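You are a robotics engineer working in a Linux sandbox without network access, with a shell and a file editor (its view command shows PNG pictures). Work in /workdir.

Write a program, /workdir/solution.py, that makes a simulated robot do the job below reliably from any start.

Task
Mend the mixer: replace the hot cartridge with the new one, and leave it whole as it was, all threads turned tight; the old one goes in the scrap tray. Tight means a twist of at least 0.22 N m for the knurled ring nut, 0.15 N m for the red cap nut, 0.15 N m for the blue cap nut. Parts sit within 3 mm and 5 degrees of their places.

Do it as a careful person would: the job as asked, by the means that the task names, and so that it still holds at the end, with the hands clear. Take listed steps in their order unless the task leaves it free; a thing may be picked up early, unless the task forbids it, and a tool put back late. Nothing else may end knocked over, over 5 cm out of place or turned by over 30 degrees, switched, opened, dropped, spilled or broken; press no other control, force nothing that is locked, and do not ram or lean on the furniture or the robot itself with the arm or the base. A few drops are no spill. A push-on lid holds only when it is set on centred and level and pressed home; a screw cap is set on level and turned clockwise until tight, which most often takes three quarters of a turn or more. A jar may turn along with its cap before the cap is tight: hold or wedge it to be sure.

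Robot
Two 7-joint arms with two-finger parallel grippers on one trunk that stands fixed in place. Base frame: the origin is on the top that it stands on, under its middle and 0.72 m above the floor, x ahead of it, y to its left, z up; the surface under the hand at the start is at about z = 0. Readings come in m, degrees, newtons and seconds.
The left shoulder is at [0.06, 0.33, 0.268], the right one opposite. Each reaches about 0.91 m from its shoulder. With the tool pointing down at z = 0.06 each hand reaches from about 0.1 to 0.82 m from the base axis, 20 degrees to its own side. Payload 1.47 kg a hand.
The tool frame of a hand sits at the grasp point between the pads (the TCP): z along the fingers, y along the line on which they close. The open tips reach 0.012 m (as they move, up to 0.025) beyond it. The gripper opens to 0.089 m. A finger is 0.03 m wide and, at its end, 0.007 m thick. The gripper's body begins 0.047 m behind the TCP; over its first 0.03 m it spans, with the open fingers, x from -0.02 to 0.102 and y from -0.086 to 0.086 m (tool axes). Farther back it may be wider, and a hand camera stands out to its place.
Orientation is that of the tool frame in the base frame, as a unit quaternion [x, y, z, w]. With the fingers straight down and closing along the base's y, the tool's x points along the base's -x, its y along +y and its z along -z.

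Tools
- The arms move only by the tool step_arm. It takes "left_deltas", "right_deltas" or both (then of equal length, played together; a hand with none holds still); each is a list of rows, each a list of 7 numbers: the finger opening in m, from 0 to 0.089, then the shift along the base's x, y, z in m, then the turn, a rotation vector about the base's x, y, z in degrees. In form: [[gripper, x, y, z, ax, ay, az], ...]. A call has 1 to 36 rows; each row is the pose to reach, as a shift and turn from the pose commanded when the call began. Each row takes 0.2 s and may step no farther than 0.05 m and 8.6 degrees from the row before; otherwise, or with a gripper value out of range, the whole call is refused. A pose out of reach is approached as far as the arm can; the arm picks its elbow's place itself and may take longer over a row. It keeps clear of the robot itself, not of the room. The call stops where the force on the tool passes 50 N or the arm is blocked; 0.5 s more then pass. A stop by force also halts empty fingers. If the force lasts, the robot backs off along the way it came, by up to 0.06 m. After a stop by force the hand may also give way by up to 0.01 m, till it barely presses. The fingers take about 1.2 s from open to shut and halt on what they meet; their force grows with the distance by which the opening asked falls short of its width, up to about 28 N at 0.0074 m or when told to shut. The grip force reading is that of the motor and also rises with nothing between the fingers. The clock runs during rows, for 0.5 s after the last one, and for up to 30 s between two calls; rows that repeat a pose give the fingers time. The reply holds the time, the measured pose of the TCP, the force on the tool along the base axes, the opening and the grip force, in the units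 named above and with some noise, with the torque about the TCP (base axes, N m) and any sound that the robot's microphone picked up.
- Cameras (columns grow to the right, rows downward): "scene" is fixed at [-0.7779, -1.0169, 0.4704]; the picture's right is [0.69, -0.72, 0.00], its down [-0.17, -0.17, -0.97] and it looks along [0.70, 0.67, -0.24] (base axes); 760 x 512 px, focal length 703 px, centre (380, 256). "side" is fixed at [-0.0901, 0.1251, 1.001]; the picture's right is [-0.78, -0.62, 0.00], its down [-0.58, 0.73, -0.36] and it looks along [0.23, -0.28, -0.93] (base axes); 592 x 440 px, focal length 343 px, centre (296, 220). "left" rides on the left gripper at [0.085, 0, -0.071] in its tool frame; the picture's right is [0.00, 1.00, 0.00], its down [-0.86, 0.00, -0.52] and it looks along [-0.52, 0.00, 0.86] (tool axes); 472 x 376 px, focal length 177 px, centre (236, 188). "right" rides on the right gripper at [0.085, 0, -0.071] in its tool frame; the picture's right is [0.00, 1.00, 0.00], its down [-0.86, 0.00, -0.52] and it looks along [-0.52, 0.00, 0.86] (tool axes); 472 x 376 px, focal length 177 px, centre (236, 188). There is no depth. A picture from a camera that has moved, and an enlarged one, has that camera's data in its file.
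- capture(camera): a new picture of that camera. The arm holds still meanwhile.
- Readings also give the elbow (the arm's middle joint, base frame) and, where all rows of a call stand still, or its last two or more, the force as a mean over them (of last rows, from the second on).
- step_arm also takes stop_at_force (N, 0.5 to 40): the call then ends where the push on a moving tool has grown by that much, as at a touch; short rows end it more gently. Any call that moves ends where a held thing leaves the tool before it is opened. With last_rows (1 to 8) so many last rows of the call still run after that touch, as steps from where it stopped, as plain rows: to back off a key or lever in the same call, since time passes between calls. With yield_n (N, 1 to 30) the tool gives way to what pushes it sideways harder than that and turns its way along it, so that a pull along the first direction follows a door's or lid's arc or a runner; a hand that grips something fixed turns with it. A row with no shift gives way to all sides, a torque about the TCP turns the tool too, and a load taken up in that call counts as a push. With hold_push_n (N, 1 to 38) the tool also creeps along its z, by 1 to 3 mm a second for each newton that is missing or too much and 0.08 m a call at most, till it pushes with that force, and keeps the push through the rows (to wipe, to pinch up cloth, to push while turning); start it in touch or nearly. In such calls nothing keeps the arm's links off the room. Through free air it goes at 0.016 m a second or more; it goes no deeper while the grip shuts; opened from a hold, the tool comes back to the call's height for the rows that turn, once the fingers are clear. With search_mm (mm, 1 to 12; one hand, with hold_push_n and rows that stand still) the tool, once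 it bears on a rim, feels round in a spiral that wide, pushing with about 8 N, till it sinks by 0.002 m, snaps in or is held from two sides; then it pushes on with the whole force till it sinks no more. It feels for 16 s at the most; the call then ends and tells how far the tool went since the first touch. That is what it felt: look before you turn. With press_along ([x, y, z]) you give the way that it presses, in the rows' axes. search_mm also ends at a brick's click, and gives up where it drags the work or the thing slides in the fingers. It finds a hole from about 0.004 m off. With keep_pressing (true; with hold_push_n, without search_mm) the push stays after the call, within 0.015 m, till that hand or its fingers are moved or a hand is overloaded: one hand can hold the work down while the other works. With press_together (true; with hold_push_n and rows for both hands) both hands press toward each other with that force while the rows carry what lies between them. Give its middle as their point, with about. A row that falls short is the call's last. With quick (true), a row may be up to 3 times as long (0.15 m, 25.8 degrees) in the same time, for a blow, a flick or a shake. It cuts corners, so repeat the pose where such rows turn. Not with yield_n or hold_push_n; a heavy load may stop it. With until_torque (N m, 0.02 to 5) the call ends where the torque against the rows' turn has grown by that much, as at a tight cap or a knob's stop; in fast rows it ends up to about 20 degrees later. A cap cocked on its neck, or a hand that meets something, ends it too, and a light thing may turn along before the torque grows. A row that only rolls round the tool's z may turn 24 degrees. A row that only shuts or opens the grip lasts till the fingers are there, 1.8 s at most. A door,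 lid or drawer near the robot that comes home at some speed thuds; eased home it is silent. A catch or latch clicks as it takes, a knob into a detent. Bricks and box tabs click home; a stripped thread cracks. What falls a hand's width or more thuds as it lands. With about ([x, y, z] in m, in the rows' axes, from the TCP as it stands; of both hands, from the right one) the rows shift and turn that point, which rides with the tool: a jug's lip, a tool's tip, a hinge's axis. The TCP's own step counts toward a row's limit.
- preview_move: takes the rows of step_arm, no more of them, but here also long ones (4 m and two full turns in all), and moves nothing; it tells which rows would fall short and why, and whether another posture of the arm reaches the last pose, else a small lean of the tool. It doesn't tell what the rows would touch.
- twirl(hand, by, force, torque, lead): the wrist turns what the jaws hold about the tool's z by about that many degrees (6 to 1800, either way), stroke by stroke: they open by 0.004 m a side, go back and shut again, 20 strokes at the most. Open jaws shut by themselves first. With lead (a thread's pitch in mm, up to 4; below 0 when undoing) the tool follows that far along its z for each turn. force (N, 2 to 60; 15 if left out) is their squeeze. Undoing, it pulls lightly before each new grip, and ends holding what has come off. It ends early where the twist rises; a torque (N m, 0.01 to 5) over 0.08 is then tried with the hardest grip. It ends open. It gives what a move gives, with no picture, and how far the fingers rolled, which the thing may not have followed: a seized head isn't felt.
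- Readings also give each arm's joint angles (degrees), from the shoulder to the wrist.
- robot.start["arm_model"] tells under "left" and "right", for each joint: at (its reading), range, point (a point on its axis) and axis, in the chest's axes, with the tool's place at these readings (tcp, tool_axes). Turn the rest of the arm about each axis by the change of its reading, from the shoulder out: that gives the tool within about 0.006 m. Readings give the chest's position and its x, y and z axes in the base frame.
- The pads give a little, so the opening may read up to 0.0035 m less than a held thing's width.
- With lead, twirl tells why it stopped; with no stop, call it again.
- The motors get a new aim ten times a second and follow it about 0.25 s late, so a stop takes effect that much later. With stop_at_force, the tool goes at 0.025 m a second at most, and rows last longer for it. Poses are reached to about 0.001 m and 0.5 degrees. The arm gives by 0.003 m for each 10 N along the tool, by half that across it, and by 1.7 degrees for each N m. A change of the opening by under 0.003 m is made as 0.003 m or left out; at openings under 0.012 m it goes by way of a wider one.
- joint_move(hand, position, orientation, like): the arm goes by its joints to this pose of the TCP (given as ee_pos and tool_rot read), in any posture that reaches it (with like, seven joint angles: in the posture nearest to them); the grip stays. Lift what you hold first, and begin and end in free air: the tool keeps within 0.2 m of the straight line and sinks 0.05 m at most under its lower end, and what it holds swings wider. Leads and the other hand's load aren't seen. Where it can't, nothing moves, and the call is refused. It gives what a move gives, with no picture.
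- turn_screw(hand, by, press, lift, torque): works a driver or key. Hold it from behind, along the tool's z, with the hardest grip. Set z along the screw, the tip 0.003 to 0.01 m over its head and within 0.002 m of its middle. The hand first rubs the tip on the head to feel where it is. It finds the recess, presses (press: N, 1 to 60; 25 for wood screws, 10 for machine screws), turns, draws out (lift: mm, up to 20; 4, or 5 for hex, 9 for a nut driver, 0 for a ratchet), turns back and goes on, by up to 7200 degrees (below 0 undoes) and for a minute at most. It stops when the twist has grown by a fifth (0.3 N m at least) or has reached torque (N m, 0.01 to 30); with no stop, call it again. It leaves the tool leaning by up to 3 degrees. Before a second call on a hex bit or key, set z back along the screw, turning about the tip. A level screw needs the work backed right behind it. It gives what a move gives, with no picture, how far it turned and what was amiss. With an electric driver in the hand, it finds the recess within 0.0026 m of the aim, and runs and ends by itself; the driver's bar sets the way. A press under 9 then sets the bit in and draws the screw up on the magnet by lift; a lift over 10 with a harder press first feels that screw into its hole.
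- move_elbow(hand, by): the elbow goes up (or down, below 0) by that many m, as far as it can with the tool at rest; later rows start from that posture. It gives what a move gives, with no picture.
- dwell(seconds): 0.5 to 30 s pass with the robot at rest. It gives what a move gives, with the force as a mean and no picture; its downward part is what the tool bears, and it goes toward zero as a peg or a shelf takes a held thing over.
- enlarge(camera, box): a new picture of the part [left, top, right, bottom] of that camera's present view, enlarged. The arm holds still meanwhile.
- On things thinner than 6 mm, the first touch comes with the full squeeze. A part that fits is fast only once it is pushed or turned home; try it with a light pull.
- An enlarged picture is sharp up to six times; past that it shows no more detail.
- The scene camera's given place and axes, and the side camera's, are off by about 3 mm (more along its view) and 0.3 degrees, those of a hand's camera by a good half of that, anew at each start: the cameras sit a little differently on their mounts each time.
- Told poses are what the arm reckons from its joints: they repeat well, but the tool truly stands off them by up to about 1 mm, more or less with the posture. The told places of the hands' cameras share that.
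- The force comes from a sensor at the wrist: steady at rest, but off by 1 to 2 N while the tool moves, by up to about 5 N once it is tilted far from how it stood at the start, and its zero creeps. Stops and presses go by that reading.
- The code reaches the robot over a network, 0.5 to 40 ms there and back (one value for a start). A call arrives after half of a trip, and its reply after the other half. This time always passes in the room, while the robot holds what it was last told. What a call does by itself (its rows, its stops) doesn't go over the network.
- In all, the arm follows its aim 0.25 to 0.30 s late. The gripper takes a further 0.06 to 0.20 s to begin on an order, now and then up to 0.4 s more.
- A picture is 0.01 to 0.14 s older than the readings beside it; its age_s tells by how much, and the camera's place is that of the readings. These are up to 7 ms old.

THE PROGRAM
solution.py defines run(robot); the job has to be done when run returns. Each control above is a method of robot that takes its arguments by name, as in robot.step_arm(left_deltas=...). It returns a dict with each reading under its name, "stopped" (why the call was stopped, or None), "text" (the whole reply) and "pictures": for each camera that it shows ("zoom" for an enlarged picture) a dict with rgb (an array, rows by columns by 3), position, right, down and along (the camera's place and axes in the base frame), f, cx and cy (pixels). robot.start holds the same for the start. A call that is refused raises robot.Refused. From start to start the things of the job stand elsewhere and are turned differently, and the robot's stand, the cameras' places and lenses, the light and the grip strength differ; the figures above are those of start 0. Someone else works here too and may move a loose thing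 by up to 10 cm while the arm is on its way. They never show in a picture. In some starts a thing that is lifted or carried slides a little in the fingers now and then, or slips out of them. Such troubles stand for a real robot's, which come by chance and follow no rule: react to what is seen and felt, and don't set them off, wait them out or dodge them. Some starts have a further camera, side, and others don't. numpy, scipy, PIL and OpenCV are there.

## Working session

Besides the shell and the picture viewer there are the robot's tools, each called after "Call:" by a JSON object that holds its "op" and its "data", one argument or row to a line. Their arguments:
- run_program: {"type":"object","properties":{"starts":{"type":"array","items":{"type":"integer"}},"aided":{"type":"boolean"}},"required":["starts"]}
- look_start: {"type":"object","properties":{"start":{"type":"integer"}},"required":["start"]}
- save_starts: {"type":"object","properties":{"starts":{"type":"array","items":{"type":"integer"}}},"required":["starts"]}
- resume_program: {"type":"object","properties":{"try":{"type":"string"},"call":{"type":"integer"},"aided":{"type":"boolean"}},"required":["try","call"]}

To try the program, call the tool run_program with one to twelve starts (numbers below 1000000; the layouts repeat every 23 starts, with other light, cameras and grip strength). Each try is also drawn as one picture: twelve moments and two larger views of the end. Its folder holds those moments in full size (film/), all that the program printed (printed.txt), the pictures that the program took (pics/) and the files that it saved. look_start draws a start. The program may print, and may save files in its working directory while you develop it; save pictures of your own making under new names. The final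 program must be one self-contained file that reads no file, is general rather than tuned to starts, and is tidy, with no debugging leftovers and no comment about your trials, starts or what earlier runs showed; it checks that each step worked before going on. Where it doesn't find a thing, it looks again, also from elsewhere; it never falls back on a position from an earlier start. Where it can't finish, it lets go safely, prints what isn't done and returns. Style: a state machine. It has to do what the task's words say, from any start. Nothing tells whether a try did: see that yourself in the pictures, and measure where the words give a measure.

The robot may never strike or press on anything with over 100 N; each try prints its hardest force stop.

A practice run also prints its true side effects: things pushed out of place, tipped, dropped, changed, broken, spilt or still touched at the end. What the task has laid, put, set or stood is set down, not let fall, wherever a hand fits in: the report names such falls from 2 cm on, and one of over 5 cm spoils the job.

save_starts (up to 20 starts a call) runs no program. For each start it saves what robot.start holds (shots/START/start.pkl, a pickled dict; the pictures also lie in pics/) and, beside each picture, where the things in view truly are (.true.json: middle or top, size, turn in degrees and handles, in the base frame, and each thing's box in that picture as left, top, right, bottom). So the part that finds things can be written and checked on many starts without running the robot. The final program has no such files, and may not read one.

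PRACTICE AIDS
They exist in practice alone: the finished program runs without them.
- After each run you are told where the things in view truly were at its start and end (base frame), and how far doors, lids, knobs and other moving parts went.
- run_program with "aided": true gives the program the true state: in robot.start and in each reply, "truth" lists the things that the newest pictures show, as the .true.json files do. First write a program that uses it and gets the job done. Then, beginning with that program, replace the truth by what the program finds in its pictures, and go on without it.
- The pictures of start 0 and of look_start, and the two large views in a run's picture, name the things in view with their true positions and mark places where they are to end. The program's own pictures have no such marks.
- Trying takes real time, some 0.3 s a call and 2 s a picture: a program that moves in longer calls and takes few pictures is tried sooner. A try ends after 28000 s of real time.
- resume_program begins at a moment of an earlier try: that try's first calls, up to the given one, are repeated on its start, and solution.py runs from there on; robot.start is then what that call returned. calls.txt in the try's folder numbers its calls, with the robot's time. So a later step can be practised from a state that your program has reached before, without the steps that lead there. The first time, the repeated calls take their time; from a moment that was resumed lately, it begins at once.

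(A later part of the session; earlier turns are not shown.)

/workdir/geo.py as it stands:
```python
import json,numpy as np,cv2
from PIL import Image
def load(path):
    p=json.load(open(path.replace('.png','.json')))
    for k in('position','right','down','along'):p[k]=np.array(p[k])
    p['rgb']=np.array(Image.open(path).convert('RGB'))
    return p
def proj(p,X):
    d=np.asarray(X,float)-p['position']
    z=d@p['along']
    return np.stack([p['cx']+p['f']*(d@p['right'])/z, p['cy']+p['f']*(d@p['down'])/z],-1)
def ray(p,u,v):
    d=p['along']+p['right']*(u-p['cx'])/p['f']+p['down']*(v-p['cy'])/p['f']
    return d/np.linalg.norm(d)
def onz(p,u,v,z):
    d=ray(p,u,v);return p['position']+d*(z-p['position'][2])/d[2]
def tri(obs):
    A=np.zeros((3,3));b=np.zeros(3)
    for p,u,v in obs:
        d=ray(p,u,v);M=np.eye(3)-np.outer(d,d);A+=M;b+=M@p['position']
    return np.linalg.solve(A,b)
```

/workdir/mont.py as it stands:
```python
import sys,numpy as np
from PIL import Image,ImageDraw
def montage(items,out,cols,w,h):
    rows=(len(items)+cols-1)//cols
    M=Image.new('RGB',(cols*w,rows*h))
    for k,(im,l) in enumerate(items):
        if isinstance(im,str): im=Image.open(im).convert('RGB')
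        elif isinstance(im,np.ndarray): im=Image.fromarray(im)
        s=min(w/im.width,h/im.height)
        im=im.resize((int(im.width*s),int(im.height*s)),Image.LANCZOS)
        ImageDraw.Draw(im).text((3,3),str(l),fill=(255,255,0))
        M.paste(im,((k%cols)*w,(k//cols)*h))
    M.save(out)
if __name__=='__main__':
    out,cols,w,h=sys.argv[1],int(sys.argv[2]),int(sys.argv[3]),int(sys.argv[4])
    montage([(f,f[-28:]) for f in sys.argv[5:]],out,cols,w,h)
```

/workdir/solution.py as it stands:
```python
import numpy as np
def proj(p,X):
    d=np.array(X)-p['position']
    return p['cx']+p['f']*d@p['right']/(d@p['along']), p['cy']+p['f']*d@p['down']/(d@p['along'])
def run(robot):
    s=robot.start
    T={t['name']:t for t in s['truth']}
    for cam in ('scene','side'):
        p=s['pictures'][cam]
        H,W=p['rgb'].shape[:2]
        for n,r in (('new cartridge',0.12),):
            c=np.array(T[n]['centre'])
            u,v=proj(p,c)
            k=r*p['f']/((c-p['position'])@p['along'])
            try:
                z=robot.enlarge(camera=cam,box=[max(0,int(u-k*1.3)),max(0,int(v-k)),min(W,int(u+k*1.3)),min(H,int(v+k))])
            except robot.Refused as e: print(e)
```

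View /workdir/v/a.png

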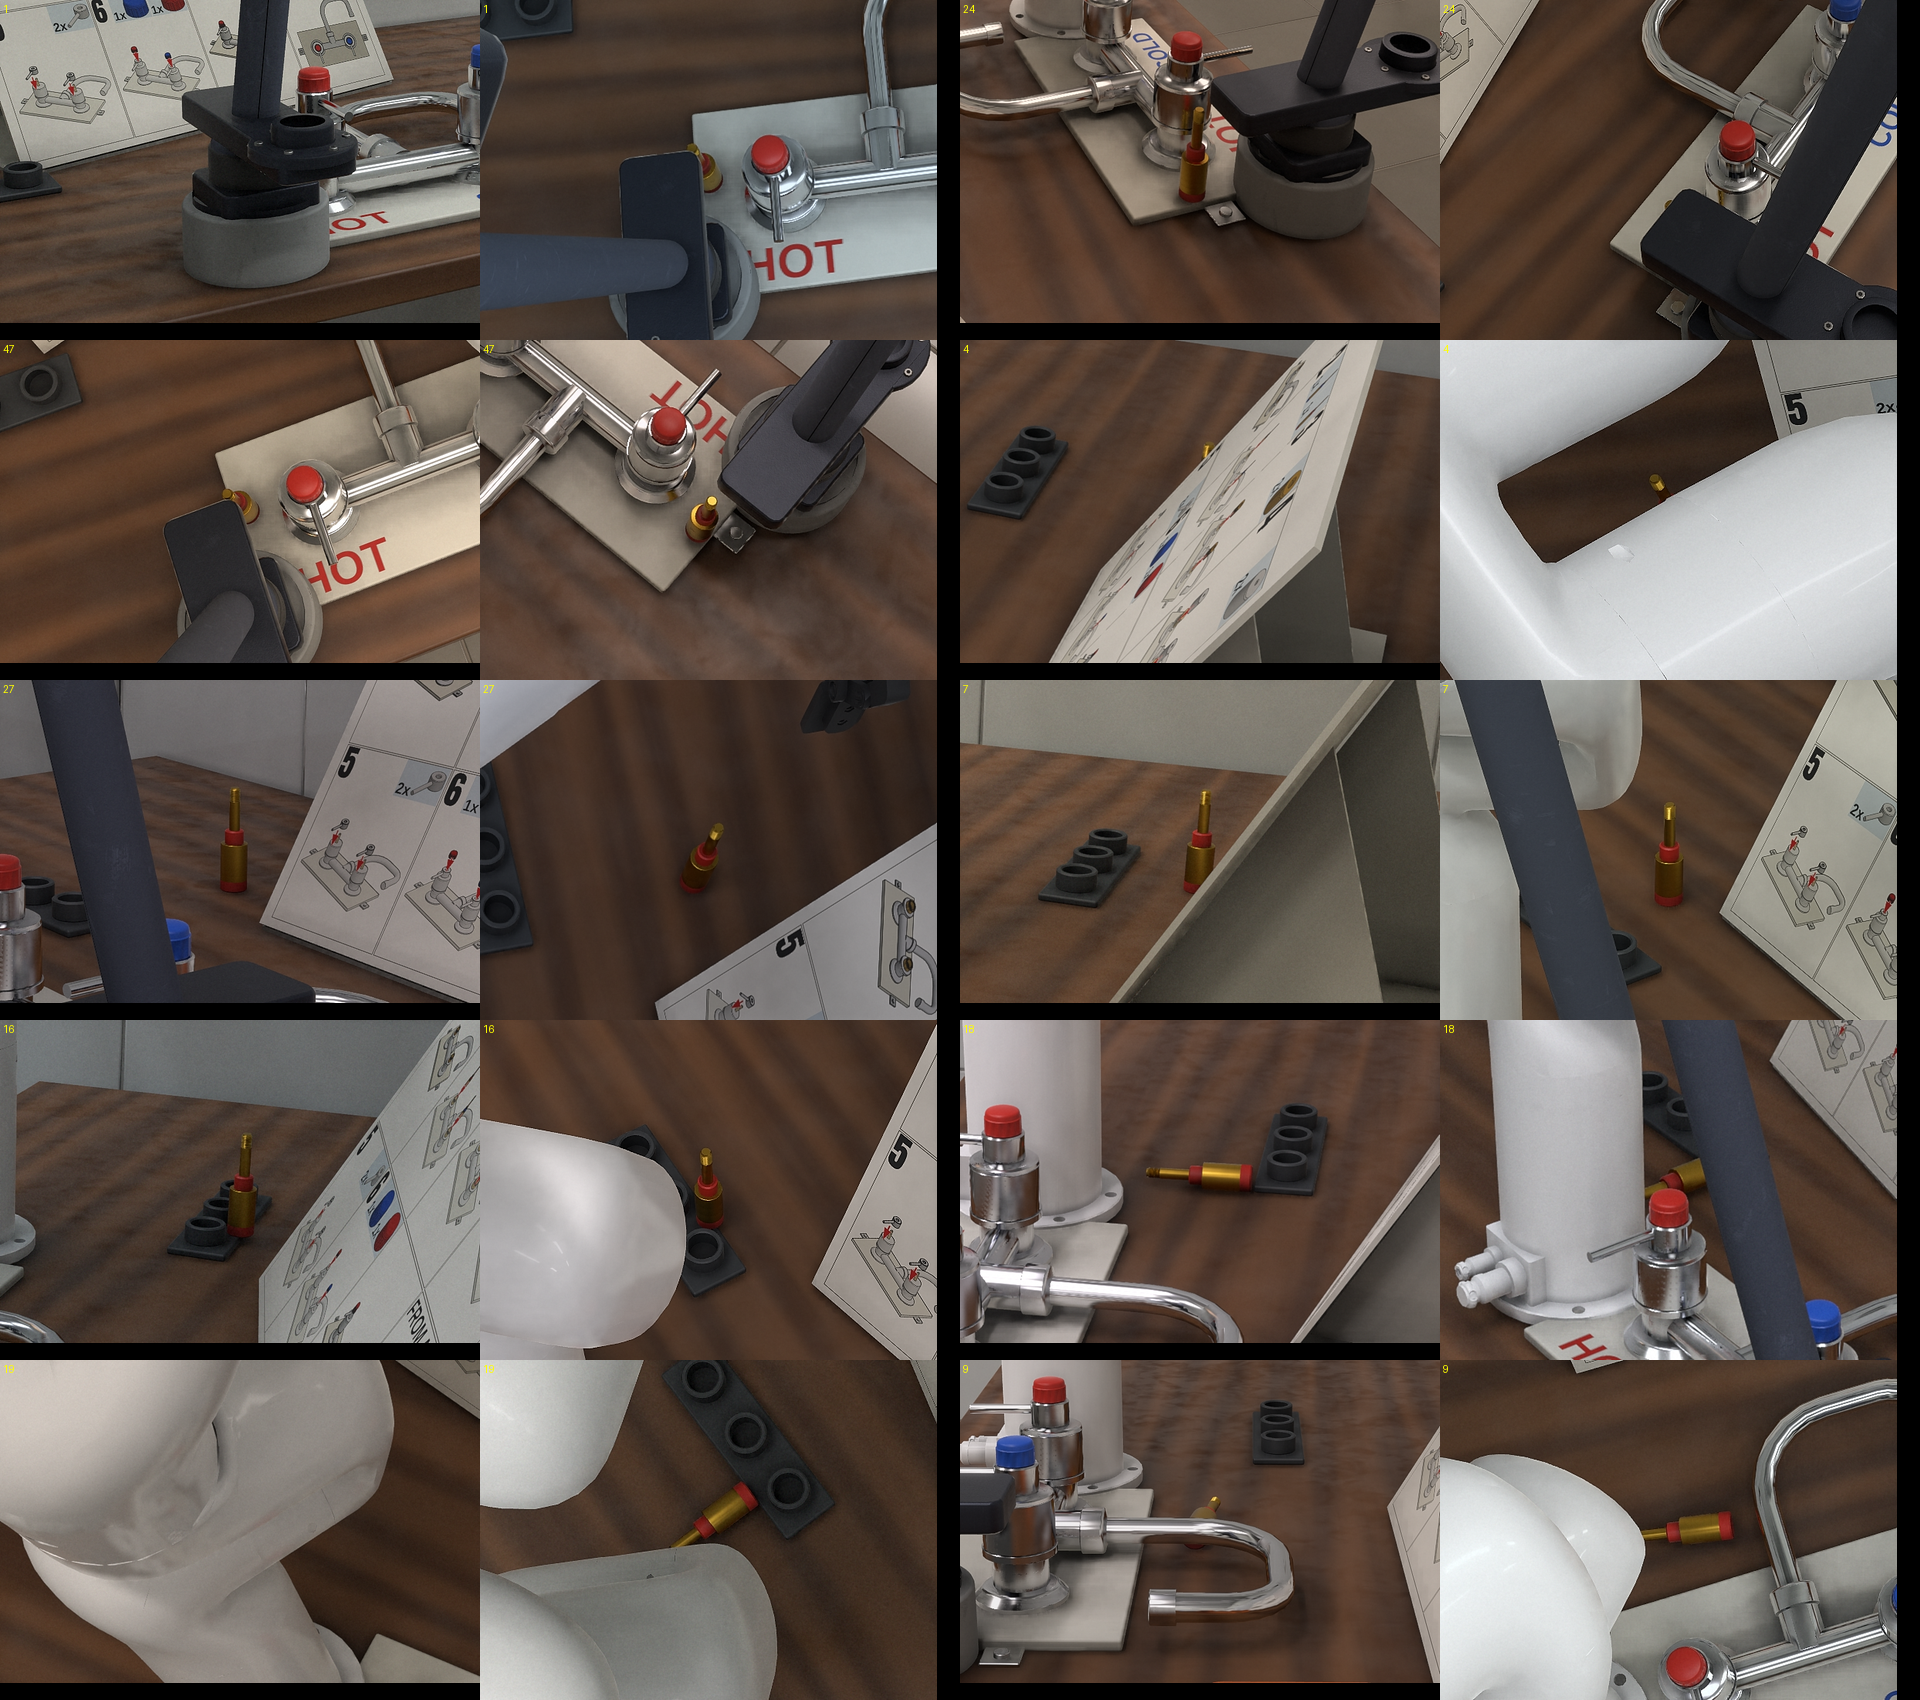

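```bash
cd /workdir; cat > kin.py <<'E'
import numpy as np,pickle
from scipy.spatial.transform import Rotation as Rot
def rot(a,t):
    return Rot.from_rotvec(np.asarray(a)*t).as_matrix()
class Arm:
    def __init__(s,m,chest):
        s.at=np.radians(m['at']);s.rng=np.radians(m['range'])
        s.pt=np.array(m['point'])+chest;s.ax=np.array(m['axis']);s.ax/=np.linalg.norm(s.ax,axis=1)[:,None]
        s.tcp=np.array(m['tcp'])+chest;s.R=np.array(m['tool_axes']).T
    def fk(s,q):
        R=np.eye(3);t=np.zeros(3);P=[];A=[]
        for i in range(7):
            P.append(R@s.pt[i]+t);A.append(R@s.ax[i])
            r=rot(s.ax[i],q[i]-s.at[i])
            t=t+R@(s.pt[i]-r@s.pt[i]);R=R@r
        return R@s.tcp+t,R@s.R,np.array(P),np.array(A)
if __name__=='__main__':
    np.set_printoptions(precision=4,suppress=True)
    for i in (0,2):
      s=pickle.load(open(f'shots/{i}/start.pkl','rb'))
      for h in('left','right'):
        a=Arm(s['arm_model'][h],np.array(s['chest position']))
        p,R,P,A=a.fk(np.zeros(7))
        print(h,p,R,'\n',np.c_[P,A])
E
python3 kin.py
```

```text
left [-0.0411  0.3301  1.1504] [[-1.      0.0002  0.0001]
 [-0.0002 -1.     -0.    ]
 [ 0.0001 -0.      1.    ]] 
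 [[ 0.0598  0.3301  0.2681  0.      0.     -1.    ]
 [ 0.0598  0.3301  0.2681  0.      1.      0.    ]
 [ 0.0598  0.3301  0.5611 -0.0001 -0.     -1.    ]
 [ 0.1124  0.3301  0.5611 -0.0001  1.     -0.    ]
 [ 0.0348  0.3301  0.9036 -0.0001  0.0001 -1.    ]
 [ 0.0348  0.3301  0.9036 -0.0002  1.      0.    ]
 [-0.0411  0.3301  1.0006 -0.0001  0.     -1.    ]]
right [-0.0412 -0.3299  1.1504] [[-1.      0.0001 -0.0001]
 [-0.0001 -1.      0.0001]
 [-0.0001  0.0001  1.    ]] 
 [[ 0.0598 -0.3299  0.2681  0.      0.      1.    ]
 [ 0.0598 -0.3299  0.2681 -0.0001  1.      0.    ]
 [ 0.0598 -0.3299  0.5611 -0.0001 -0.      1.    ]
 [ 0.1123 -0.3299  0.5611 -0.0001  1.      0.    ]
 [ 0.0348 -0.3298  0.9036 -0.0001  0.      1.    ]
 [ 0.0348 -0.3298  0.9036 -0.0001  1.     -0.0001]
 [-0.0412 -0.3299  1.0006 -0.0001  0.0001  1.    ]]
left [-0.041   0.33    1.1503] [[-1.     -0.0001  0.    ]
 [ 0.0001 -1.     -0.    ]
 [ 0.     -0.      1.    ]] 
 [[ 0.06    0.3299  0.268   0.      0.     -1.    ]
 [ 0.06    0.3299  0.268  -0.      1.      0.    ]
 [ 0.06    0.3299  0.561   0.     -0.     -1.    ]
 [ 0.1125  0.3299  0.5611  0.0001  1.     -0.    ]
 [ 0.035   0.3299  0.9036  0.     -0.0001 -1.    ]
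 [ 0.035   0.3299  0.9036  0.      1.     -0.    ]
 [-0.041   0.33    1.0005 -0.      0.     -1.    ]]
right [-0.041  -0.3301  1.1503] [[-1.     -0.0001  0.    ]
 [ 0.0001 -1.     -0.    ]
 [ 0.     -0.      1.    ]] 
 [[ 0.06   -0.3301  0.268   0.      0.      1.    ]
 [ 0.06   -0.3301  0.268   0.0001  1.      0.    ]
 [ 0.06   -0.3301  0.561   0.     -0.      1.    ]
 [ 0.1126 -0.3301  0.561   0.0002  1.      0.    ]
 [ 0.035  -0.3301  0.9034  0.      0.0001  1.    ]
 [ 0.035  -0.3301  0.9034  0.0001  1.     -0.    ]
 [-0.041  -0.3301  1.0005  0.     -0.      1.    ]]
```

```bash
cd /workdir; cat > lib.py <<'E'
import numpy as np
from scipy.spatial.transform import Rotation as Rot
np.set_printoptions(precision=4,suppress=True,linewidth=200)
def down(yaw):
    c,s=np.cos(np.radians(yaw)),np.sin(np.radians(yaw))
    return np.array([[c,s,0],[s,-c,0],[0,0,-1.]])
def quat(R): return Rot.from_matrix(R).as_quat().tolist()
def pose(r,h): return np.array(r[h+'_ee_pos']),Rot.from_quat(r[h+'_tool_rot']).as_matrix()
def rz(t): c,s=np.cos(t),np.sin(t); return np.array([[c,-s,0],[s,c,0],[0,0,1]])
def ry(t): c,s=np.cos(t),np.sin(t); return np.array([[c,0,s],[0,1,0],[-s,0,c]])
SG={'left':-1,'right':1}
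OFF=np.array([[0,0,0],[0,0,0],[0,0,.293],[.0525,0,0],[-.0775,0,.3425],[0,0,0],[-.076,0,.097]])
def frames(h,q):
    q=np.radians(q);R=np.eye(3);p=np.array([.06,-.33*SG[h],.268]);F=[]
    for i in range(7):
        p=p+R@OFF[i];R=R@(rz(SG[h]*q[i]) if i%2==0 else ry(q[i]));F.append((p,R))
    F.append((p+R@[0,0,.15],R@np.diag([-1,-1,1.])))
    return F
LO=np.array([-175,-116,-175,-3,-175,-95,-175.]);HI=np.array([175,118,175,181,175,178,175.])
def ik(h,p,R,q0,fix=None):
    q=np.array(q0,float)
    for it in range(100):
        F=frames(h,q);P,Q=F[-1]
        e=np.r_[p-P,0.3*Rot.from_matrix(R@Q.T).as_rotvec()]
        if np.abs(e).max()<1e-5: return q
        J=np.zeros((6,7))
        for i in range(7):
            a=F[i][1][:,2]*SG[h] if i%2==0 else F[i][1][:,1]
            J[:3,i]=np.cross(a,P-F[i][0]);J[3:,i]=0.3*a
        if fix is not None: J[:,fix]=0
        d=np.degrees(J.T@np.linalg.solve(J@J.T+1e-5*np.eye(6),e))
        q=np.clip(q+d*min(1,15/np.abs(d).max()),LO,HI)
    return None
def brief(r,h):
    return f"t={r['time']} p={r[h+'_ee_pos']} F={r[h+'_ft_force']} M={r[h+'_moment']} o={r[h+'_opening']} g={r[h+'_finger_force']} q={r[h+'_joint angles']} st={r['stopped']}"
E
python3 - <<'E'
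from lib import *
import pickle
for i in (0,5,10):
    s=pickle.load(open(f'shots/{i}/start.pkl','rb'))
    for h in SG:
        F=frames(h,s[h+'_joint angles']);print(F[-1][0]-pose(s,h)[0],np.abs(F[-1][1]-pose(s,h)[1]).max(),F[3][0]-s[h+'_elbow'])
for yaw in (-90,180,0):
  for q3 in (-60,-30,0,30,60):
    print(yaw,q3,ik('right',np.array([.065,.225,.13]),down(yaw),[90-q3,20,q3,80,0,80,0],fix=2))
E
python3 - <<'E'
from mont import *
montage([('/workdir/runs/004_start47/pics/002_zoom.png',''),('/workdir/runs/004_start24/pics/001_zoom.png','')],'/workdir/v/a.png',2,760,512)
E
```

```text
[-0.0002 -0.0001 -0.0007] 0.0020561640929930053 [ 0.0008  0.     -0.    ]
[-0.0001 -0.0004 -0.0001] 0.0006341103754442597 [-0.      0.0002 -0.0005]
[-0.0005  0.0001 -0.0005] 0.0018619490270709751 [-0.0002 -0.0004 -0.0004]
[0.0002 0.0002 0.0001] 0.0015821965290252287 [ 0.0001  0.0002 -0.0001]
[ 0.0005 -0.0004  0.0002] 0.0004899857018608889 [ 0.0001 -0.0001 -0.0004]
[-0.0003  0.0003 -0.0003] 0.001454935603318681 [0.0007 0.0003 0.0003]
-90 -60 None
-90 -30 None
-90 0 None
-90 30 None
-90 60 None
180 -60 [ 139.0441   37.5449  -60.      102.8159   36.7969   61.7713 -114.378 ]
180 -30 [ 115.8988   24.9177  -30.      104.4593   14.9836   54.5659 -100.5581]
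180 0 [ 89.4839  21.9752   0.     104.8177  -0.0001  53.2071 -90.516 ]
180 30 [ 63.0689  24.9178  30.     104.4592 -14.9837  54.5662 -80.4741]
180 60 [ 39.9239  37.5455  60.     102.8154 -36.797   61.7726 -66.6542]
0 -60 [139.0438  37.5455 -60.     102.8154  36.797   61.7726  65.6218]
0 -30 [115.8988  24.9179 -30.     104.4591  14.9837  54.5662  79.4417]
0 0 [ 89.4838  21.9752   0.     104.8174  -0.      53.2073  89.4838]
0 30 [ 63.0688  24.9178  30.     104.4592 -14.9837  54.566   99.5259]
0 60 [ 39.9237  37.5451  60.     102.8157 -36.797   61.7718 113.3458]
```

View /workdir/runs/004_start24/pics/001_zoom.png

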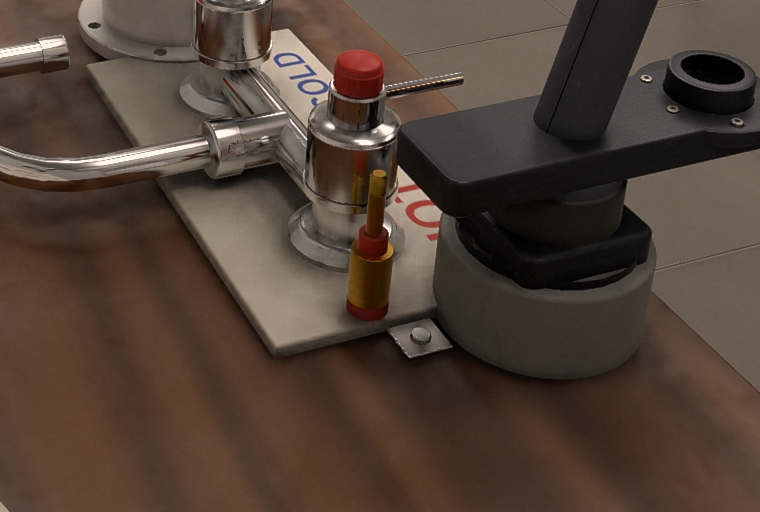

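View /workdir/runs/004_start47/pics/002_zoom.png

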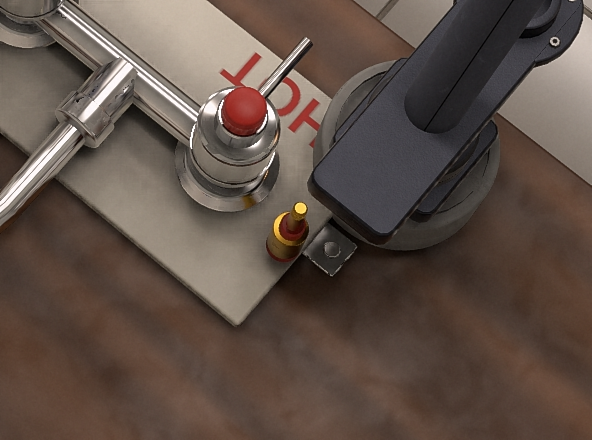

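```bash
cd /workdir; python3 - <<'E'
from geo import *
np.set_printoptions(precision=4,suppress=True)
a=load('runs/004_start24/pics/001_zoom.png');b=load('runs/004_start47/pics/002_zoom.png')
print(a['position'],b['position'])
def T(n,u,v,u2,v2):
    X=tri([(a,u,v),(b,u2,v2)]);print(n,X,proj(a,X)-[u,v])
T('cart top',378,174,300,208)
T('cap top',359,58,241,104)
T('corner -y',398,126,305,185)
T('corner +y',449,185,379,244)
T('plate corner',272,351,235,324)
T('bolt',420,333,332,249)
print('pole foot',onz(a,570,127,.115), onz(b,438,107,.115))
print('plate far', onz(a,87,66,.008),onz(a,286,30,.008))
print(proj(a,[[.065,-.075,.114],[.082,-.02,.086]]),proj(b,[[.065,-.075,.114],[.082,-.02,.086]]))
E
```

```text
[0.3839 0.4733 0.4739] [0.4586 0.0779 1.3328]
cart top [ 0.0887 -0.0202  0.0951] [-1.4867  0.2972]
cap top [ 0.0719 -0.0764  0.1221] [-3.0605  0.6196]
corner -y [ 0.0814 -0.0233  0.1167] [-6.8265  1.2543]
corner +y [0.0823 0.0249 0.1164] [-4.3658  0.7605]
plate corner [ 0.1408 -0.0126  0.0142] [-0.7682  0.1758]
bolt [0.0722 0.002  0.0168] [-1.5371  0.2743]
pole foot [0.0036 0.0015 0.115 ] [0.0042 0.002  0.115 ]
plate far [ 0.1348 -0.3034  0.008 ] [-0.0038 -0.3045  0.008 ]
[[368.8845  72.1714]
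 [388.3251 188.3751]] [[252.2332  99.767 ]
 [307.1819 203.0565]]
```

```bash
cd /workdir; cat > topview.py <<'E'
from geo import *
def top(p,z=0,xr=(-.3,.9),yr=(-1.0,1.1),res=.003):
    xs=np.arange(xr[1],xr[0],-res);ys=np.arange(yr[1],yr[0],-res)
    X,Y=np.meshgrid(xs,ys,indexing='ij')
    P=np.stack([X,Y,0*X+z],-1);uv=proj(p,P).astype(np.float32)
    uv[(P-p['position'])@p['along']<0.01]=-10
    im=cv2.remap(p['rgb'],uv[...,0],uv[...,1],cv2.INTER_LINEAR)
    return im
def grid(im,xr=(-.3,.9),yr=(-1.0,1.1),res=.003,step=.1):
    for x in np.arange(np.ceil(xr[0]/step)*step,xr[1],step):
        r=int(round((xr[1]-x)/res));im[max(r-0,0):r+1,::4]=(0,255,0);cv2.putText(im,f'{x:.2f}',(0,r),0,.3,(255,255,0))
    for y in np.arange(np.ceil(yr[0]/step)*step,yr[1],step):
        c=int(round((yr[1]-y)/res));im[::4,c:c+1]=(0,255,0);cv2.putText(im,f'{y:.2f}',(c,im.shape[0]-3),0,.3,(255,255,0))
    return im
E
python3 - <<'E'
from topview import *
from mont import *
it=[(grid(top(load(f'shots/{i}/pics/000_{c}.png'))),i) for i,c in ((1,'side'),(0,'side'),(4,'side'),(9,'side'),(18,'side'),(19,'scene'))]
montage(it,'v/a.png',2,910,520)
E
```

```text
(no output)
```

View /workdir/v/a.png

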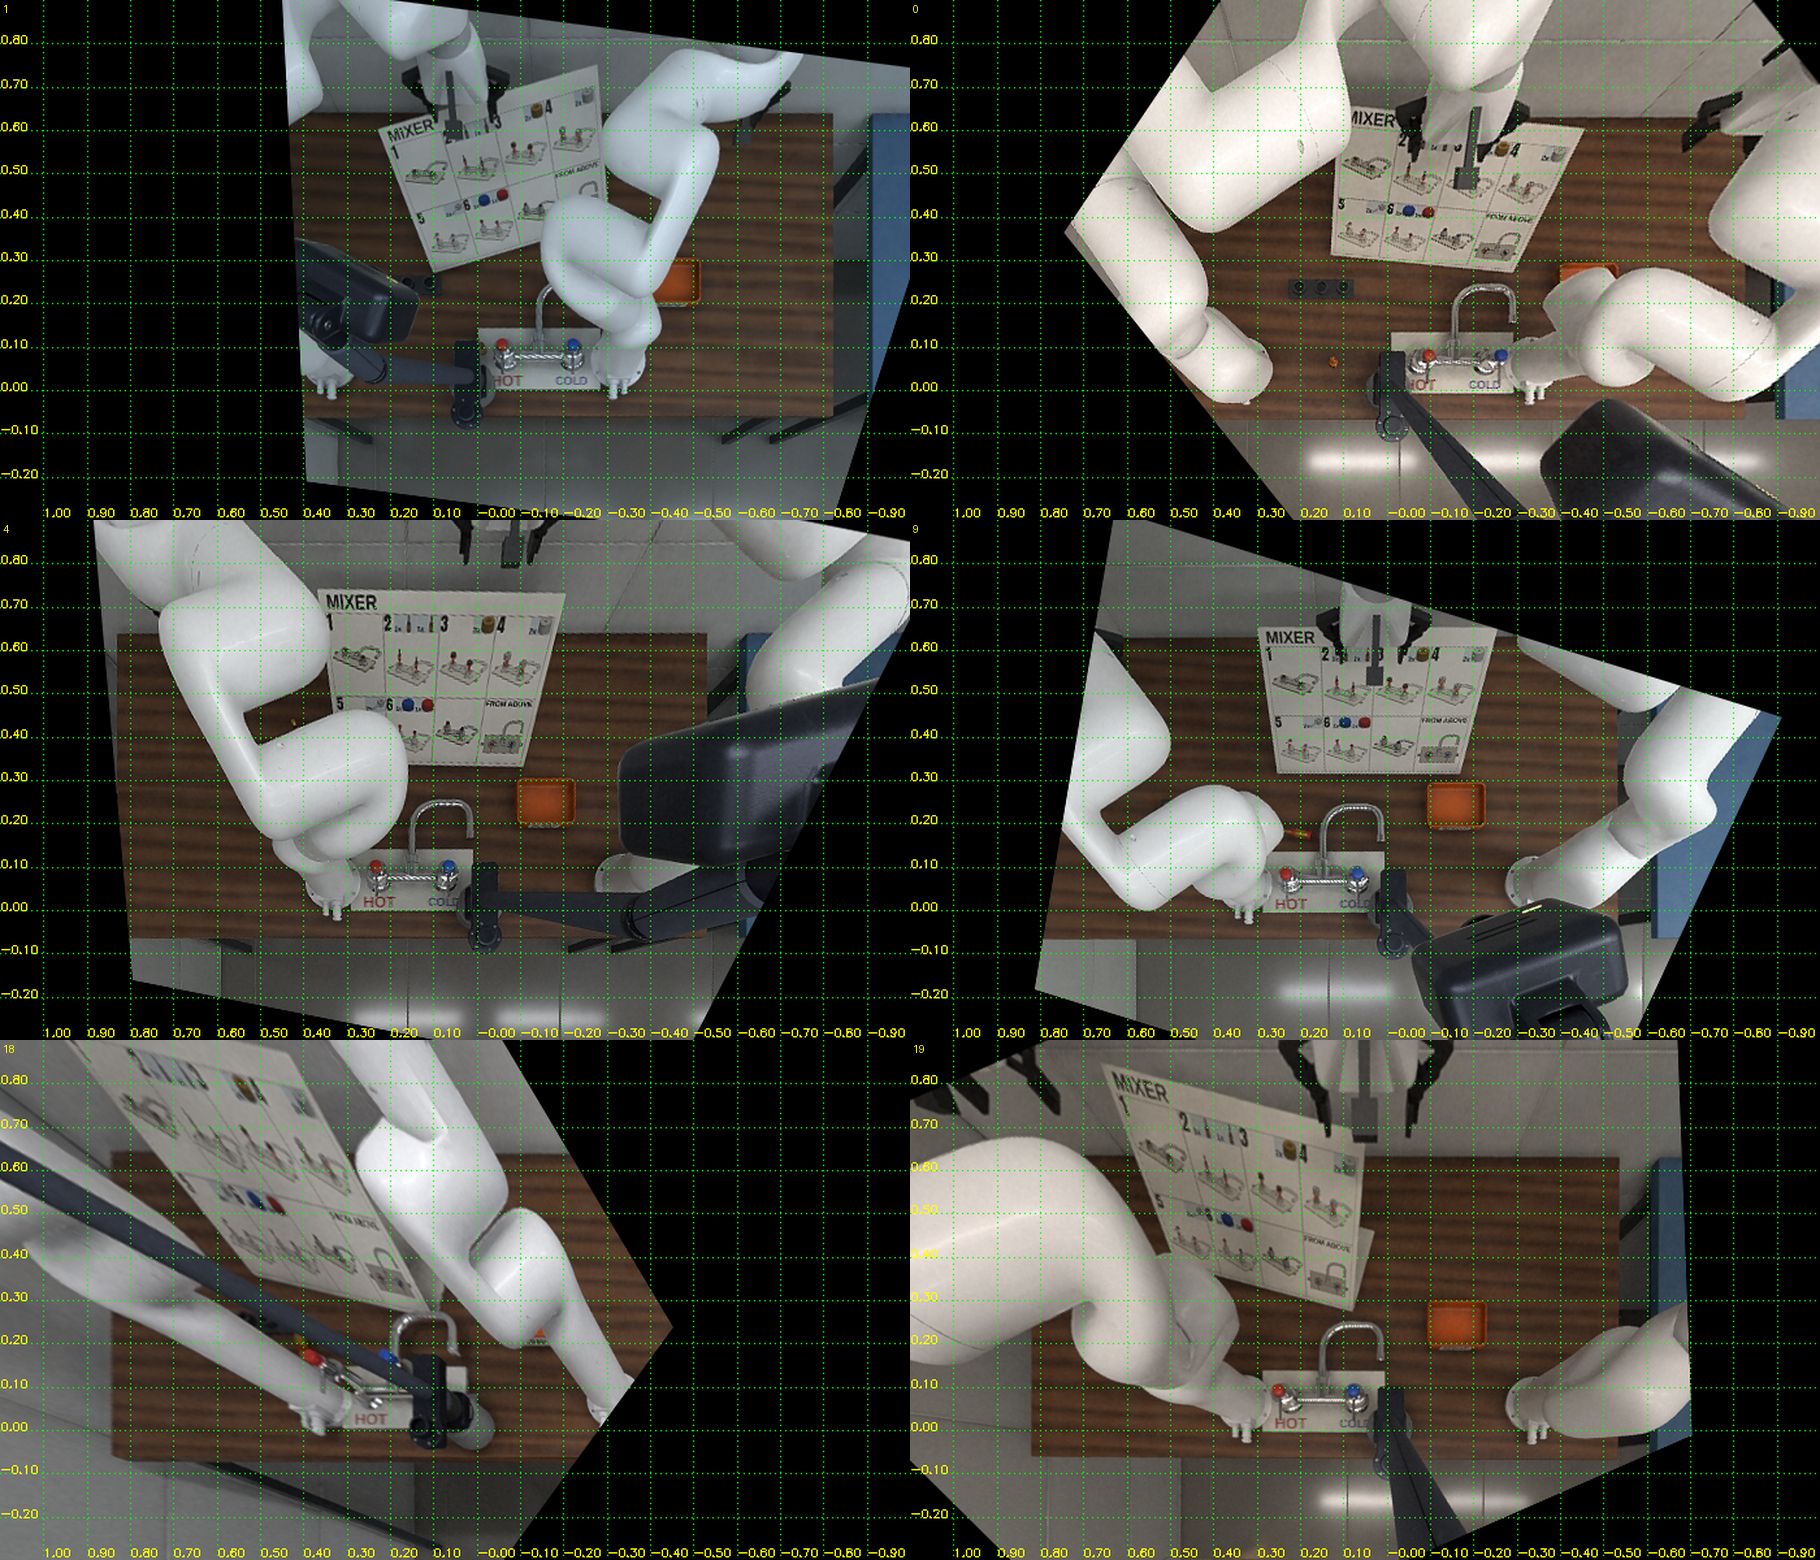

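```bash
cd /workdir; cat > exp_base.py <<'E'
import time
class X:
    def __init__(s,robot):
        s.b=robot;s.r=robot.start
    def call(s,name,quiet=False,**k):
        t=time.time()
        try: r=getattr(s.b,name)(**k)
        except s.b.Refused as e:
            print(name,'REFUSED',e);return None
        if 'right_ee_pos' in r: s.r=r
        s.dt=time.time()-t
        return r
    def goq(s,h,q,n=1):
        q0=np.array(s.r[h+'_joint angles'])
        for k in range(1,n+1):
            qq=q0+(np.array(q)-q0)*k/n
            p,R=frames(h,qq)[-1]
            r=s.call('joint_move',hand=h,position=p.tolist(),orientation=quat(R),like=qq.tolist())
            if r: print('goq',brief(r,h),round(s.dt,1))
        return r
    def rows(s,h,p,R,g,step=.03,deg=7):
        p0,R0=pose(s.r,h)
        d=np.array(p)-p0;w=np.degrees(Rot.from_matrix(R@R0.T).as_rotvec())
        n=int(max(1,np.ceil(np.linalg.norm(d)/step),np.ceil(np.linalg.norm(w)/deg)))
        return [[g,*(d*k/n),*(w*k/n)] for k in range(1,n+1)]
    def go(s,h,p,R,g,step=.03,deg=7,hold=0,**k):
        rows=s.rows(h,p,R,g,step,deg);rows+=[rows[-1]]*hold
        r=s.call('step_arm',**{h+'_deltas':np.array(rows).tolist()},**k)
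        if r: print('go',brief(r,h),round(s.dt,1),list(r['pictures']),s.extra(r))
        return r
    def extra(s,r):
        return [l for l in r['text'].split('\n') if not l.startswith(('left_','right_','time','chest'))]
    def rel(s,h,rows,**k):
        r=s.call('step_arm',**{h+'_deltas':np.array(rows,float).tolist()},**k)
        if r: print('rel',brief(r,h),round(s.dt,1),s.extra(r))
        return r
    def prev(s,h,p,R,g,**k):
        r=s.call('preview_move',**{h+'_deltas':np.array(s.rows(h,p,R,g,**k)).tolist()})
        return r['text'] if r else None
    def zoom(s,cam,X,rad):
        p=s.call('capture',camera=cam)['pictures'][cam] if cam in SG else s.b.start['pictures'][cam]
        d=np.array(X)-p['position'];z=d@p['along']
        u,v=p['cx']+p['f']*d@p['right']/z, p['cy']+p['f']*d@p['down']/z
        H,W=p['rgb'].shape[:2];k=rad*p['f']/z
        return s.call('enlarge',camera=cam,box=[max(0,int(u-k*1.3)),max(0,int(v-k)),min(W,int(u+k*1.3)),min(H,int(v+k))])
E
cat > e1.py <<'E'
def run(robot):
    x=X(robot)
    for h in SG:
        p,R=pose(x.r,h);p[2]=.42
        x.go(h,p,R,.089)
    x.goq('left',[-150,-30,0,130,0,80,150],3)
    h='right'
    q=ik(h,np.array([.25,.05,.35]),down(215),[40,10,40,100,0,70,-120],fix=2);print(q)
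    x.goq(h,q)
    q=ik(h,np.array([.12,.18,.22]),down(265),[40,30,60,100,-30,70,-150],fix=2);print(q)
    x.goq(h,q)
    x.call('capture',camera='scene');x.call('capture',camera='side');x.call('capture',camera='right')
    for g in (.089,.06,.03):
      for z in (.125,.075):
        for yaw in (-72,-90,-110,-130,-150,-180):
            print(g,z,yaw,x.prev(h,[.065,.225,z],down(yaw),g))
E
cat lib.py exp_base.py e1.py > solution.py
```

```text
(no output)
```

Call:
{"op": "run_program", "data": {
  "starts": [2],
  "aided": true
}}

```text
start 2: the program ran to its end; ended at 10 s after 46 calls; force stops 0; side effects: none; picture: runs/005_start2/film.png
truly, at the start (base frame, m): new cartridge middle [0.223, 0.264, 0.039], turned -115.0 degrees; chrome shroud middle [0.065, 0.225, 0.062], turned -90.0 degrees; tap lever middle [0.043, 0.225, 0.089], turned -90.0 degrees; chrome shroud middle [0.065, 0.075, 0.062], turned -90.0 degrees; tap lever middle [0.043, 0.075, 0.089], turned -90.0 degrees; red cap nut middle [0.065, 0.225, 0.106], turned -90.0 degrees; blue cap nut middle [0.065, 0.075, 0.106], turned -90.0 degrees; scrap top [0.235, -0.15, 0.004], turned -90.0 degrees; leaflet middle [0.38, 0.167, 0.133], turned -88.0 degrees; scrap tray middle [0.235, -0.15, 0.015], turned -90.0 degrees
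truly, at the end (base frame, m): new cartridge middle [0.223, 0.264, 0.039], turned -115.0 degrees; chrome shroud middle [0.065, 0.225, 0.062], turned -90.0 degrees; tap lever middle [0.043, 0.225, 0.089], turned -90.0 degrees; chrome shroud middle [0.065, 0.075, 0.062], turned -90.0 degrees; tap lever middle [0.043, 0.075, 0.089], turned -90.0 degrees; red cap nut middle [0.065, 0.225, 0.106], turned -90.0 degrees; blue cap nut middle [0.065, 0.075, 0.106], turned -90.0 degrees; scrap top [0.235, -0.15, 0.004], turned -90.0 degrees; leaflet middle [0.38, 0.167, 0.133], turned -88.0 degrees; scrap tray middle [0.235, -0.15, 0.015], turned -90.0 degrees
he tool turned by [14.0, 5.0, 0.0] degrees about the base axes)
0.03 0.125 -90 right hand would fall short: row 11, 12 (row 11: the arm would meet the other arm; short by 0.029 m and 5.0 degrees; no clear posture reaches the last pose from here; it does with the tool turned by [15.0, 0.0, 0.0] degrees about the base axes)
0.03 0.125 -110 right hand would fall short: row 11, 12 (row 11: the arm would meet the other arm; short by 0.028 m and 3.0 degrees; no clear posture reaches the last pose from here; it does with the tool turned by [14.0, 6.0, 0.0] degrees about the base axes)
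0.03 0.125 -130 right hand would fall short: row 11, 12 (row 11: the arm would meet the other arm; short by 0.028 m and 1.0 degrees; no clear posture reaches the last pose from here)
0.03 0.125 -150 right hand would fall short: row 9, 10, 11, 12 (row 9: the arm would meet the other arm; short by 0.008 m and 0.0 degrees; no clear posture reaches the last pose from here)
0.03 0.125 -180 right hand would fall short: row 9, 10, 11, 12 (row 9: the arm would meet the other arm; short by 0.006 m and 1.0 degrees; no clear posture reaches the last pose from here)
0.03 0.075 -72 right hand would fall short: row 11, 12, 13 (row 11: the arm would meet the other arm; short by 0.005 m and 1.0 degrees; no clear posture reaches the last pose from here; it does with the tool turned by [7.0, 13.0, 0.0] degrees about the base axes)
0.03 0.075 -90 right hand would fall short: row 11, 12, 13 (row 11: the arm would meet the other arm; short by 0.004 m and 1.0 degrees; no clear posture reaches the last pose from here; it does with the tool turned by [11.0, 11.0, 0.0] degrees about the base axes)
0.03 0.075 -110 right hand would fall short: row 11, 12, 13 (row 11: the arm would meet the other arm; short by 0.004 m and 0.0 degrees; no clear posture reaches the last pose from here; it does with the tool turned by [5.0, 14.0, 0.0] degrees about the base axes)
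0.03 0.075 -130 right hand would fall short: row 11, 12, 13 (row 11: the arm would meet the other arm; short by 0.004 m and 0.0 degrees; no clear posture reaches the last pose from here)
0.03 0.075 -150 right hand would fall short: row 11, 12, 13 (row 11: the arm would meet the other arm; short by 0.02 m and 0.0 degrees; no clear posture reaches the last pose from here)
0.03 0.075 -180 right hand would fall short: row 11, 12, 13 (row 11: the arm would meet the other arm; short by 0.028 m and 3.0 degrees; no clear posture reaches the last pose from here)
```

```bash
cd /workdir; cut -c1-250 runs/005_start2/printed.txt | head -22; ls runs/005_start2/pics; python3 mont.py v/a.png 3 640 440 $(ls runs/005_start2/pics/*.png | tail -3)
```

```text
go t=1.4 p=[0.3146, 0.4791, 0.4203] F=[0.1, -0.1, -0.1] M=[0.02, 0.02, -0.01] o=0.0888 g=0.0 q=[-56.4, -33.8, 16.1, 114.0, 9.0, 98.7, 138.4] st=None 0.9 [] ["left joints allow a turn about the tool's z of: [360.0, -110.0]"]
go t=2.4 p=[0.3183, 0.028, 0.42] F=[-0.1, -0.1, -0.2] M=[0.01, 0.0, 0.0] o=0.0888 g=0.0 q=[49.4, -4.5, 4.5, 90.2, 0.3, 94.3, -126.2] st=None 0.6 [] ["right joints allow a turn about the tool's z of: [300.0, -50.0]"]
goq t=4.5 p=[0.1599, 0.6201, 0.3893] F=[-0.2, 0.1, 0.0] M=[-0.01, -0.02, -0.01] o=0.0888 g=0.1 q=[-85.9, -32.5, 9.8, 119.4, 5.5, 92.3, 143.2] st=None 1.2
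goq t=5.9 p=[-0.0547, 0.6259, 0.3546] F=[-0.3, -0.5, -0.3] M=[0.07, -0.03, -0.01] o=0.0888 g=0.0 q=[-116.4, -31.2, 3.7, 124.9, 2.1, 86.1, 147.2] st=None 0.8
goq t=7.3 p=[-0.2212, 0.4918, 0.3173] F=[-0.5, 0.0, 0.3] M=[0.0, -0.06, -0.01] o=0.0888 g=0.0 q=[-147.1, -30.3, -2.3, 130.3, -1.1, 80.0, 151.0] st=None 1.0
[  17.4661  -14.0277   40.      107.7957    9.0285   83.1241 -159.4748]
goq t=8.7 p=[0.25, 0.0498, 0.3494] F=[-0.1, 0.1, -0.1] M=[-0.01, -0.01, 0.0] o=0.0888 g=0.0 q=[19.9, -13.3, 38.1, 107.7, 8.2, 83.2, -158.9] st=None 0.9
[  28.8377   16.1285   60.      107.2647  -15.3544   65.3078 -170.6245]
joint_move REFUSED it found no way there; nothing moved
0.089 0.125 -72 right hand would fall short: row 11, 12 (row 11: the arm would meet the other arm; short by 0.029 m and 6.0 degrees; no clear posture reaches the last pose from here; it does with the tool turned by [14.0, 5.0, 0.0] degrees about the 
0.089 0.125 -90 right hand would fall short: row 11, 12 (row 11: the arm would meet the other arm; short by 0.029 m and 5.0 degrees; no clear posture reaches the last pose from here; it does with the tool turned by [15.0, 0.0, 0.0] degrees about the 
0.089 0.125 -110 right hand would fall short: row 11, 12 (row 11: the arm would meet the other arm; short by 0.028 m and 3.0 degrees; no clear posture reaches the last pose from here; it does with the tool turned by [14.0, 6.0, 0.0] degrees about the
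0.089 0.125 -130 right hand would fall short: row 11, 12 (row 11: the arm would meet the other arm; short by 0.028 m and 1.0 degrees; no clear posture reaches the last pose from here)
0.089 0.125 -150 right hand would fall short: row 9, 10, 11, 12 (row 9: the arm would meet the other arm; short by 0.008 m and 0.0 degrees; no clear posture reaches the last pose from here)
0.089 0.125 -180 right hand would fall short: row 9, 10, 11, 12 (row 9: the arm would meet the other arm; short by 0.006 m and 1.0 degrees; no clear posture reaches the last pose from here)
0.089 0.075 -72 right hand would fall short: row 11, 12, 13 (row 11: the arm would meet the other arm; short by 0.005 m and 1.0 degrees; no clear posture reaches the last pose from here; it does with the tool turned by [7.0, 13.0, 0.0] degrees about 
0.089 0.075 -90 right hand would fall short: row 11, 12, 13 (row 11: the arm would meet the other arm; short by 0.004 m and 1.0 degrees; no clear posture reaches the last pose from here; it does with the tool turned by [11.0, 11.0, 0.0] degrees about
0.089 0.075 -110 right hand would fall short: row 11, 12, 13 (row 11: the arm would meet the other arm; short by 0.004 m and 0.0 degrees; no clear posture reaches the last pose from here; it does with the tool turned by [5.0, 14.0, 0.0] degrees about
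0.089 0.075 -130 right hand would fall short: row 11, 12, 13 (row 11: the arm would meet the other arm; short by 0.004 m and 0.0 degrees; no clear posture reaches the last pose from here)
0.089 0.075 -150 right hand would fall short: row 11, 12, 13 (row 11: the arm would meet the other arm; short by 0.02 m and 0.0 degrees; no clear posture reaches the last pose from here)
0.089 0.075 -180 right hand would fall short: row 11, 12, 13 (row 11: the arm would meet the other arm; short by 0.028 m and 3.0 degrees; no clear posture reaches the last pose from here)
0.06 0.125 -72 right hand would fall short: row 11, 12 (row 11: the arm would meet the other arm; short by 0.029 m and 6.0 degrees; no clear posture reaches the last pose from here; it does with the tool turned by [14.0, 5.0, 0.0] degrees about the b
000_left.json
000_left.png
000_right.json
000_right.png
000_scene.json
000_scene.png
000_side.json
000_side.png
009_scene.json
009_scene.png
010_side.json
010_side.png
011_right.json
011_right.png
```

View /workdir/v/a.png

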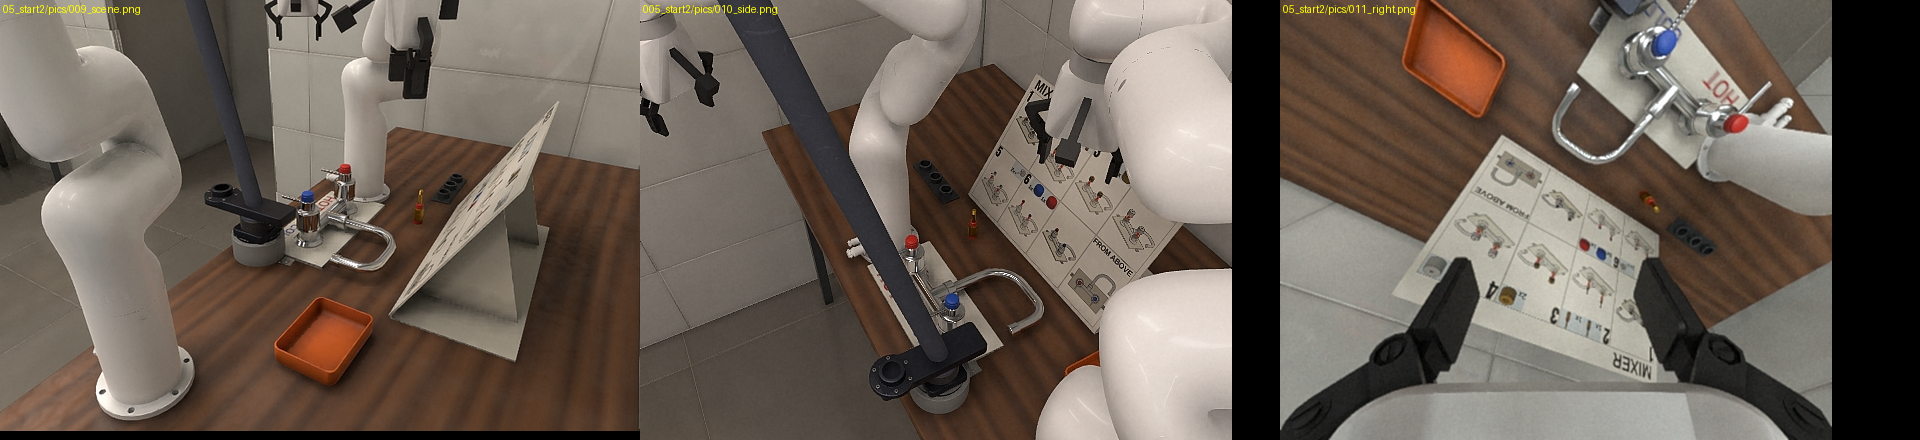

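```bash
cd /workdir; cat > e1.py <<'E'
import re
def scan(x,h,pts,R,g):
    p0,R0=pose(x.r,h)
    Rs=R if isinstance(R,list) else [R]*len(pts)
    rows=[[g,*(np.array(p)-p0),*np.degrees(Rot.from_matrix(R@R0.T).as_rotvec())] for p,R in zip(pts,Rs)]
    t=x.call('preview_move',**{h+'_deltas':np.array(rows).tolist()})['text']
    m=re.search(r'\(row (\d+): ([^;]*);',t)
    return (int(m.group(1))-1,m.group(2)) if m else (len(pts),'ok')
def run(robot):
    x=X(robot)
    for h in SG:
        p,R=pose(x.r,h);p[2]=.42
        x.go(h,p,R,.089)
    h='right'
    x.goq('left',[-90,-10,0,130,0,60,150],2)
    q=ik(h,np.array([.25,.05,.35]),down(215),[40,10,40,100,0,70,-120],fix=2);print(q)
    x.goq(h,q)
    q=ik(h,np.array([.12,.10,.22]),down(255),[40,30,60,100,-30,70,-150],fix=2);print(q)
    x.goq(h,q)
    for q1,q2 in ((-30,0),(-60,0),(-60,30),(-90,30),(-90,0),(-120,0),(-120,30),(-150,30),(-150,0),(-172,0),(-172,30)):
        x.goq('left',[q1,q2,0,100 if q2==0 else 70,0,80,150],1)
        for z in (.125,.075):
          for yaw in (-90,-120):
            ys=np.arange(.15,.27,.004)
            k,w=scan(x,h,[[.065,y,z] for y in ys],down(yaw),.04)
            print('  ',q1,q2,z,yaw,round(.15+.004*k,3),w)
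E
cat lib.py exp_base.py e1.py > solution.py
```

```text
(no output)
```

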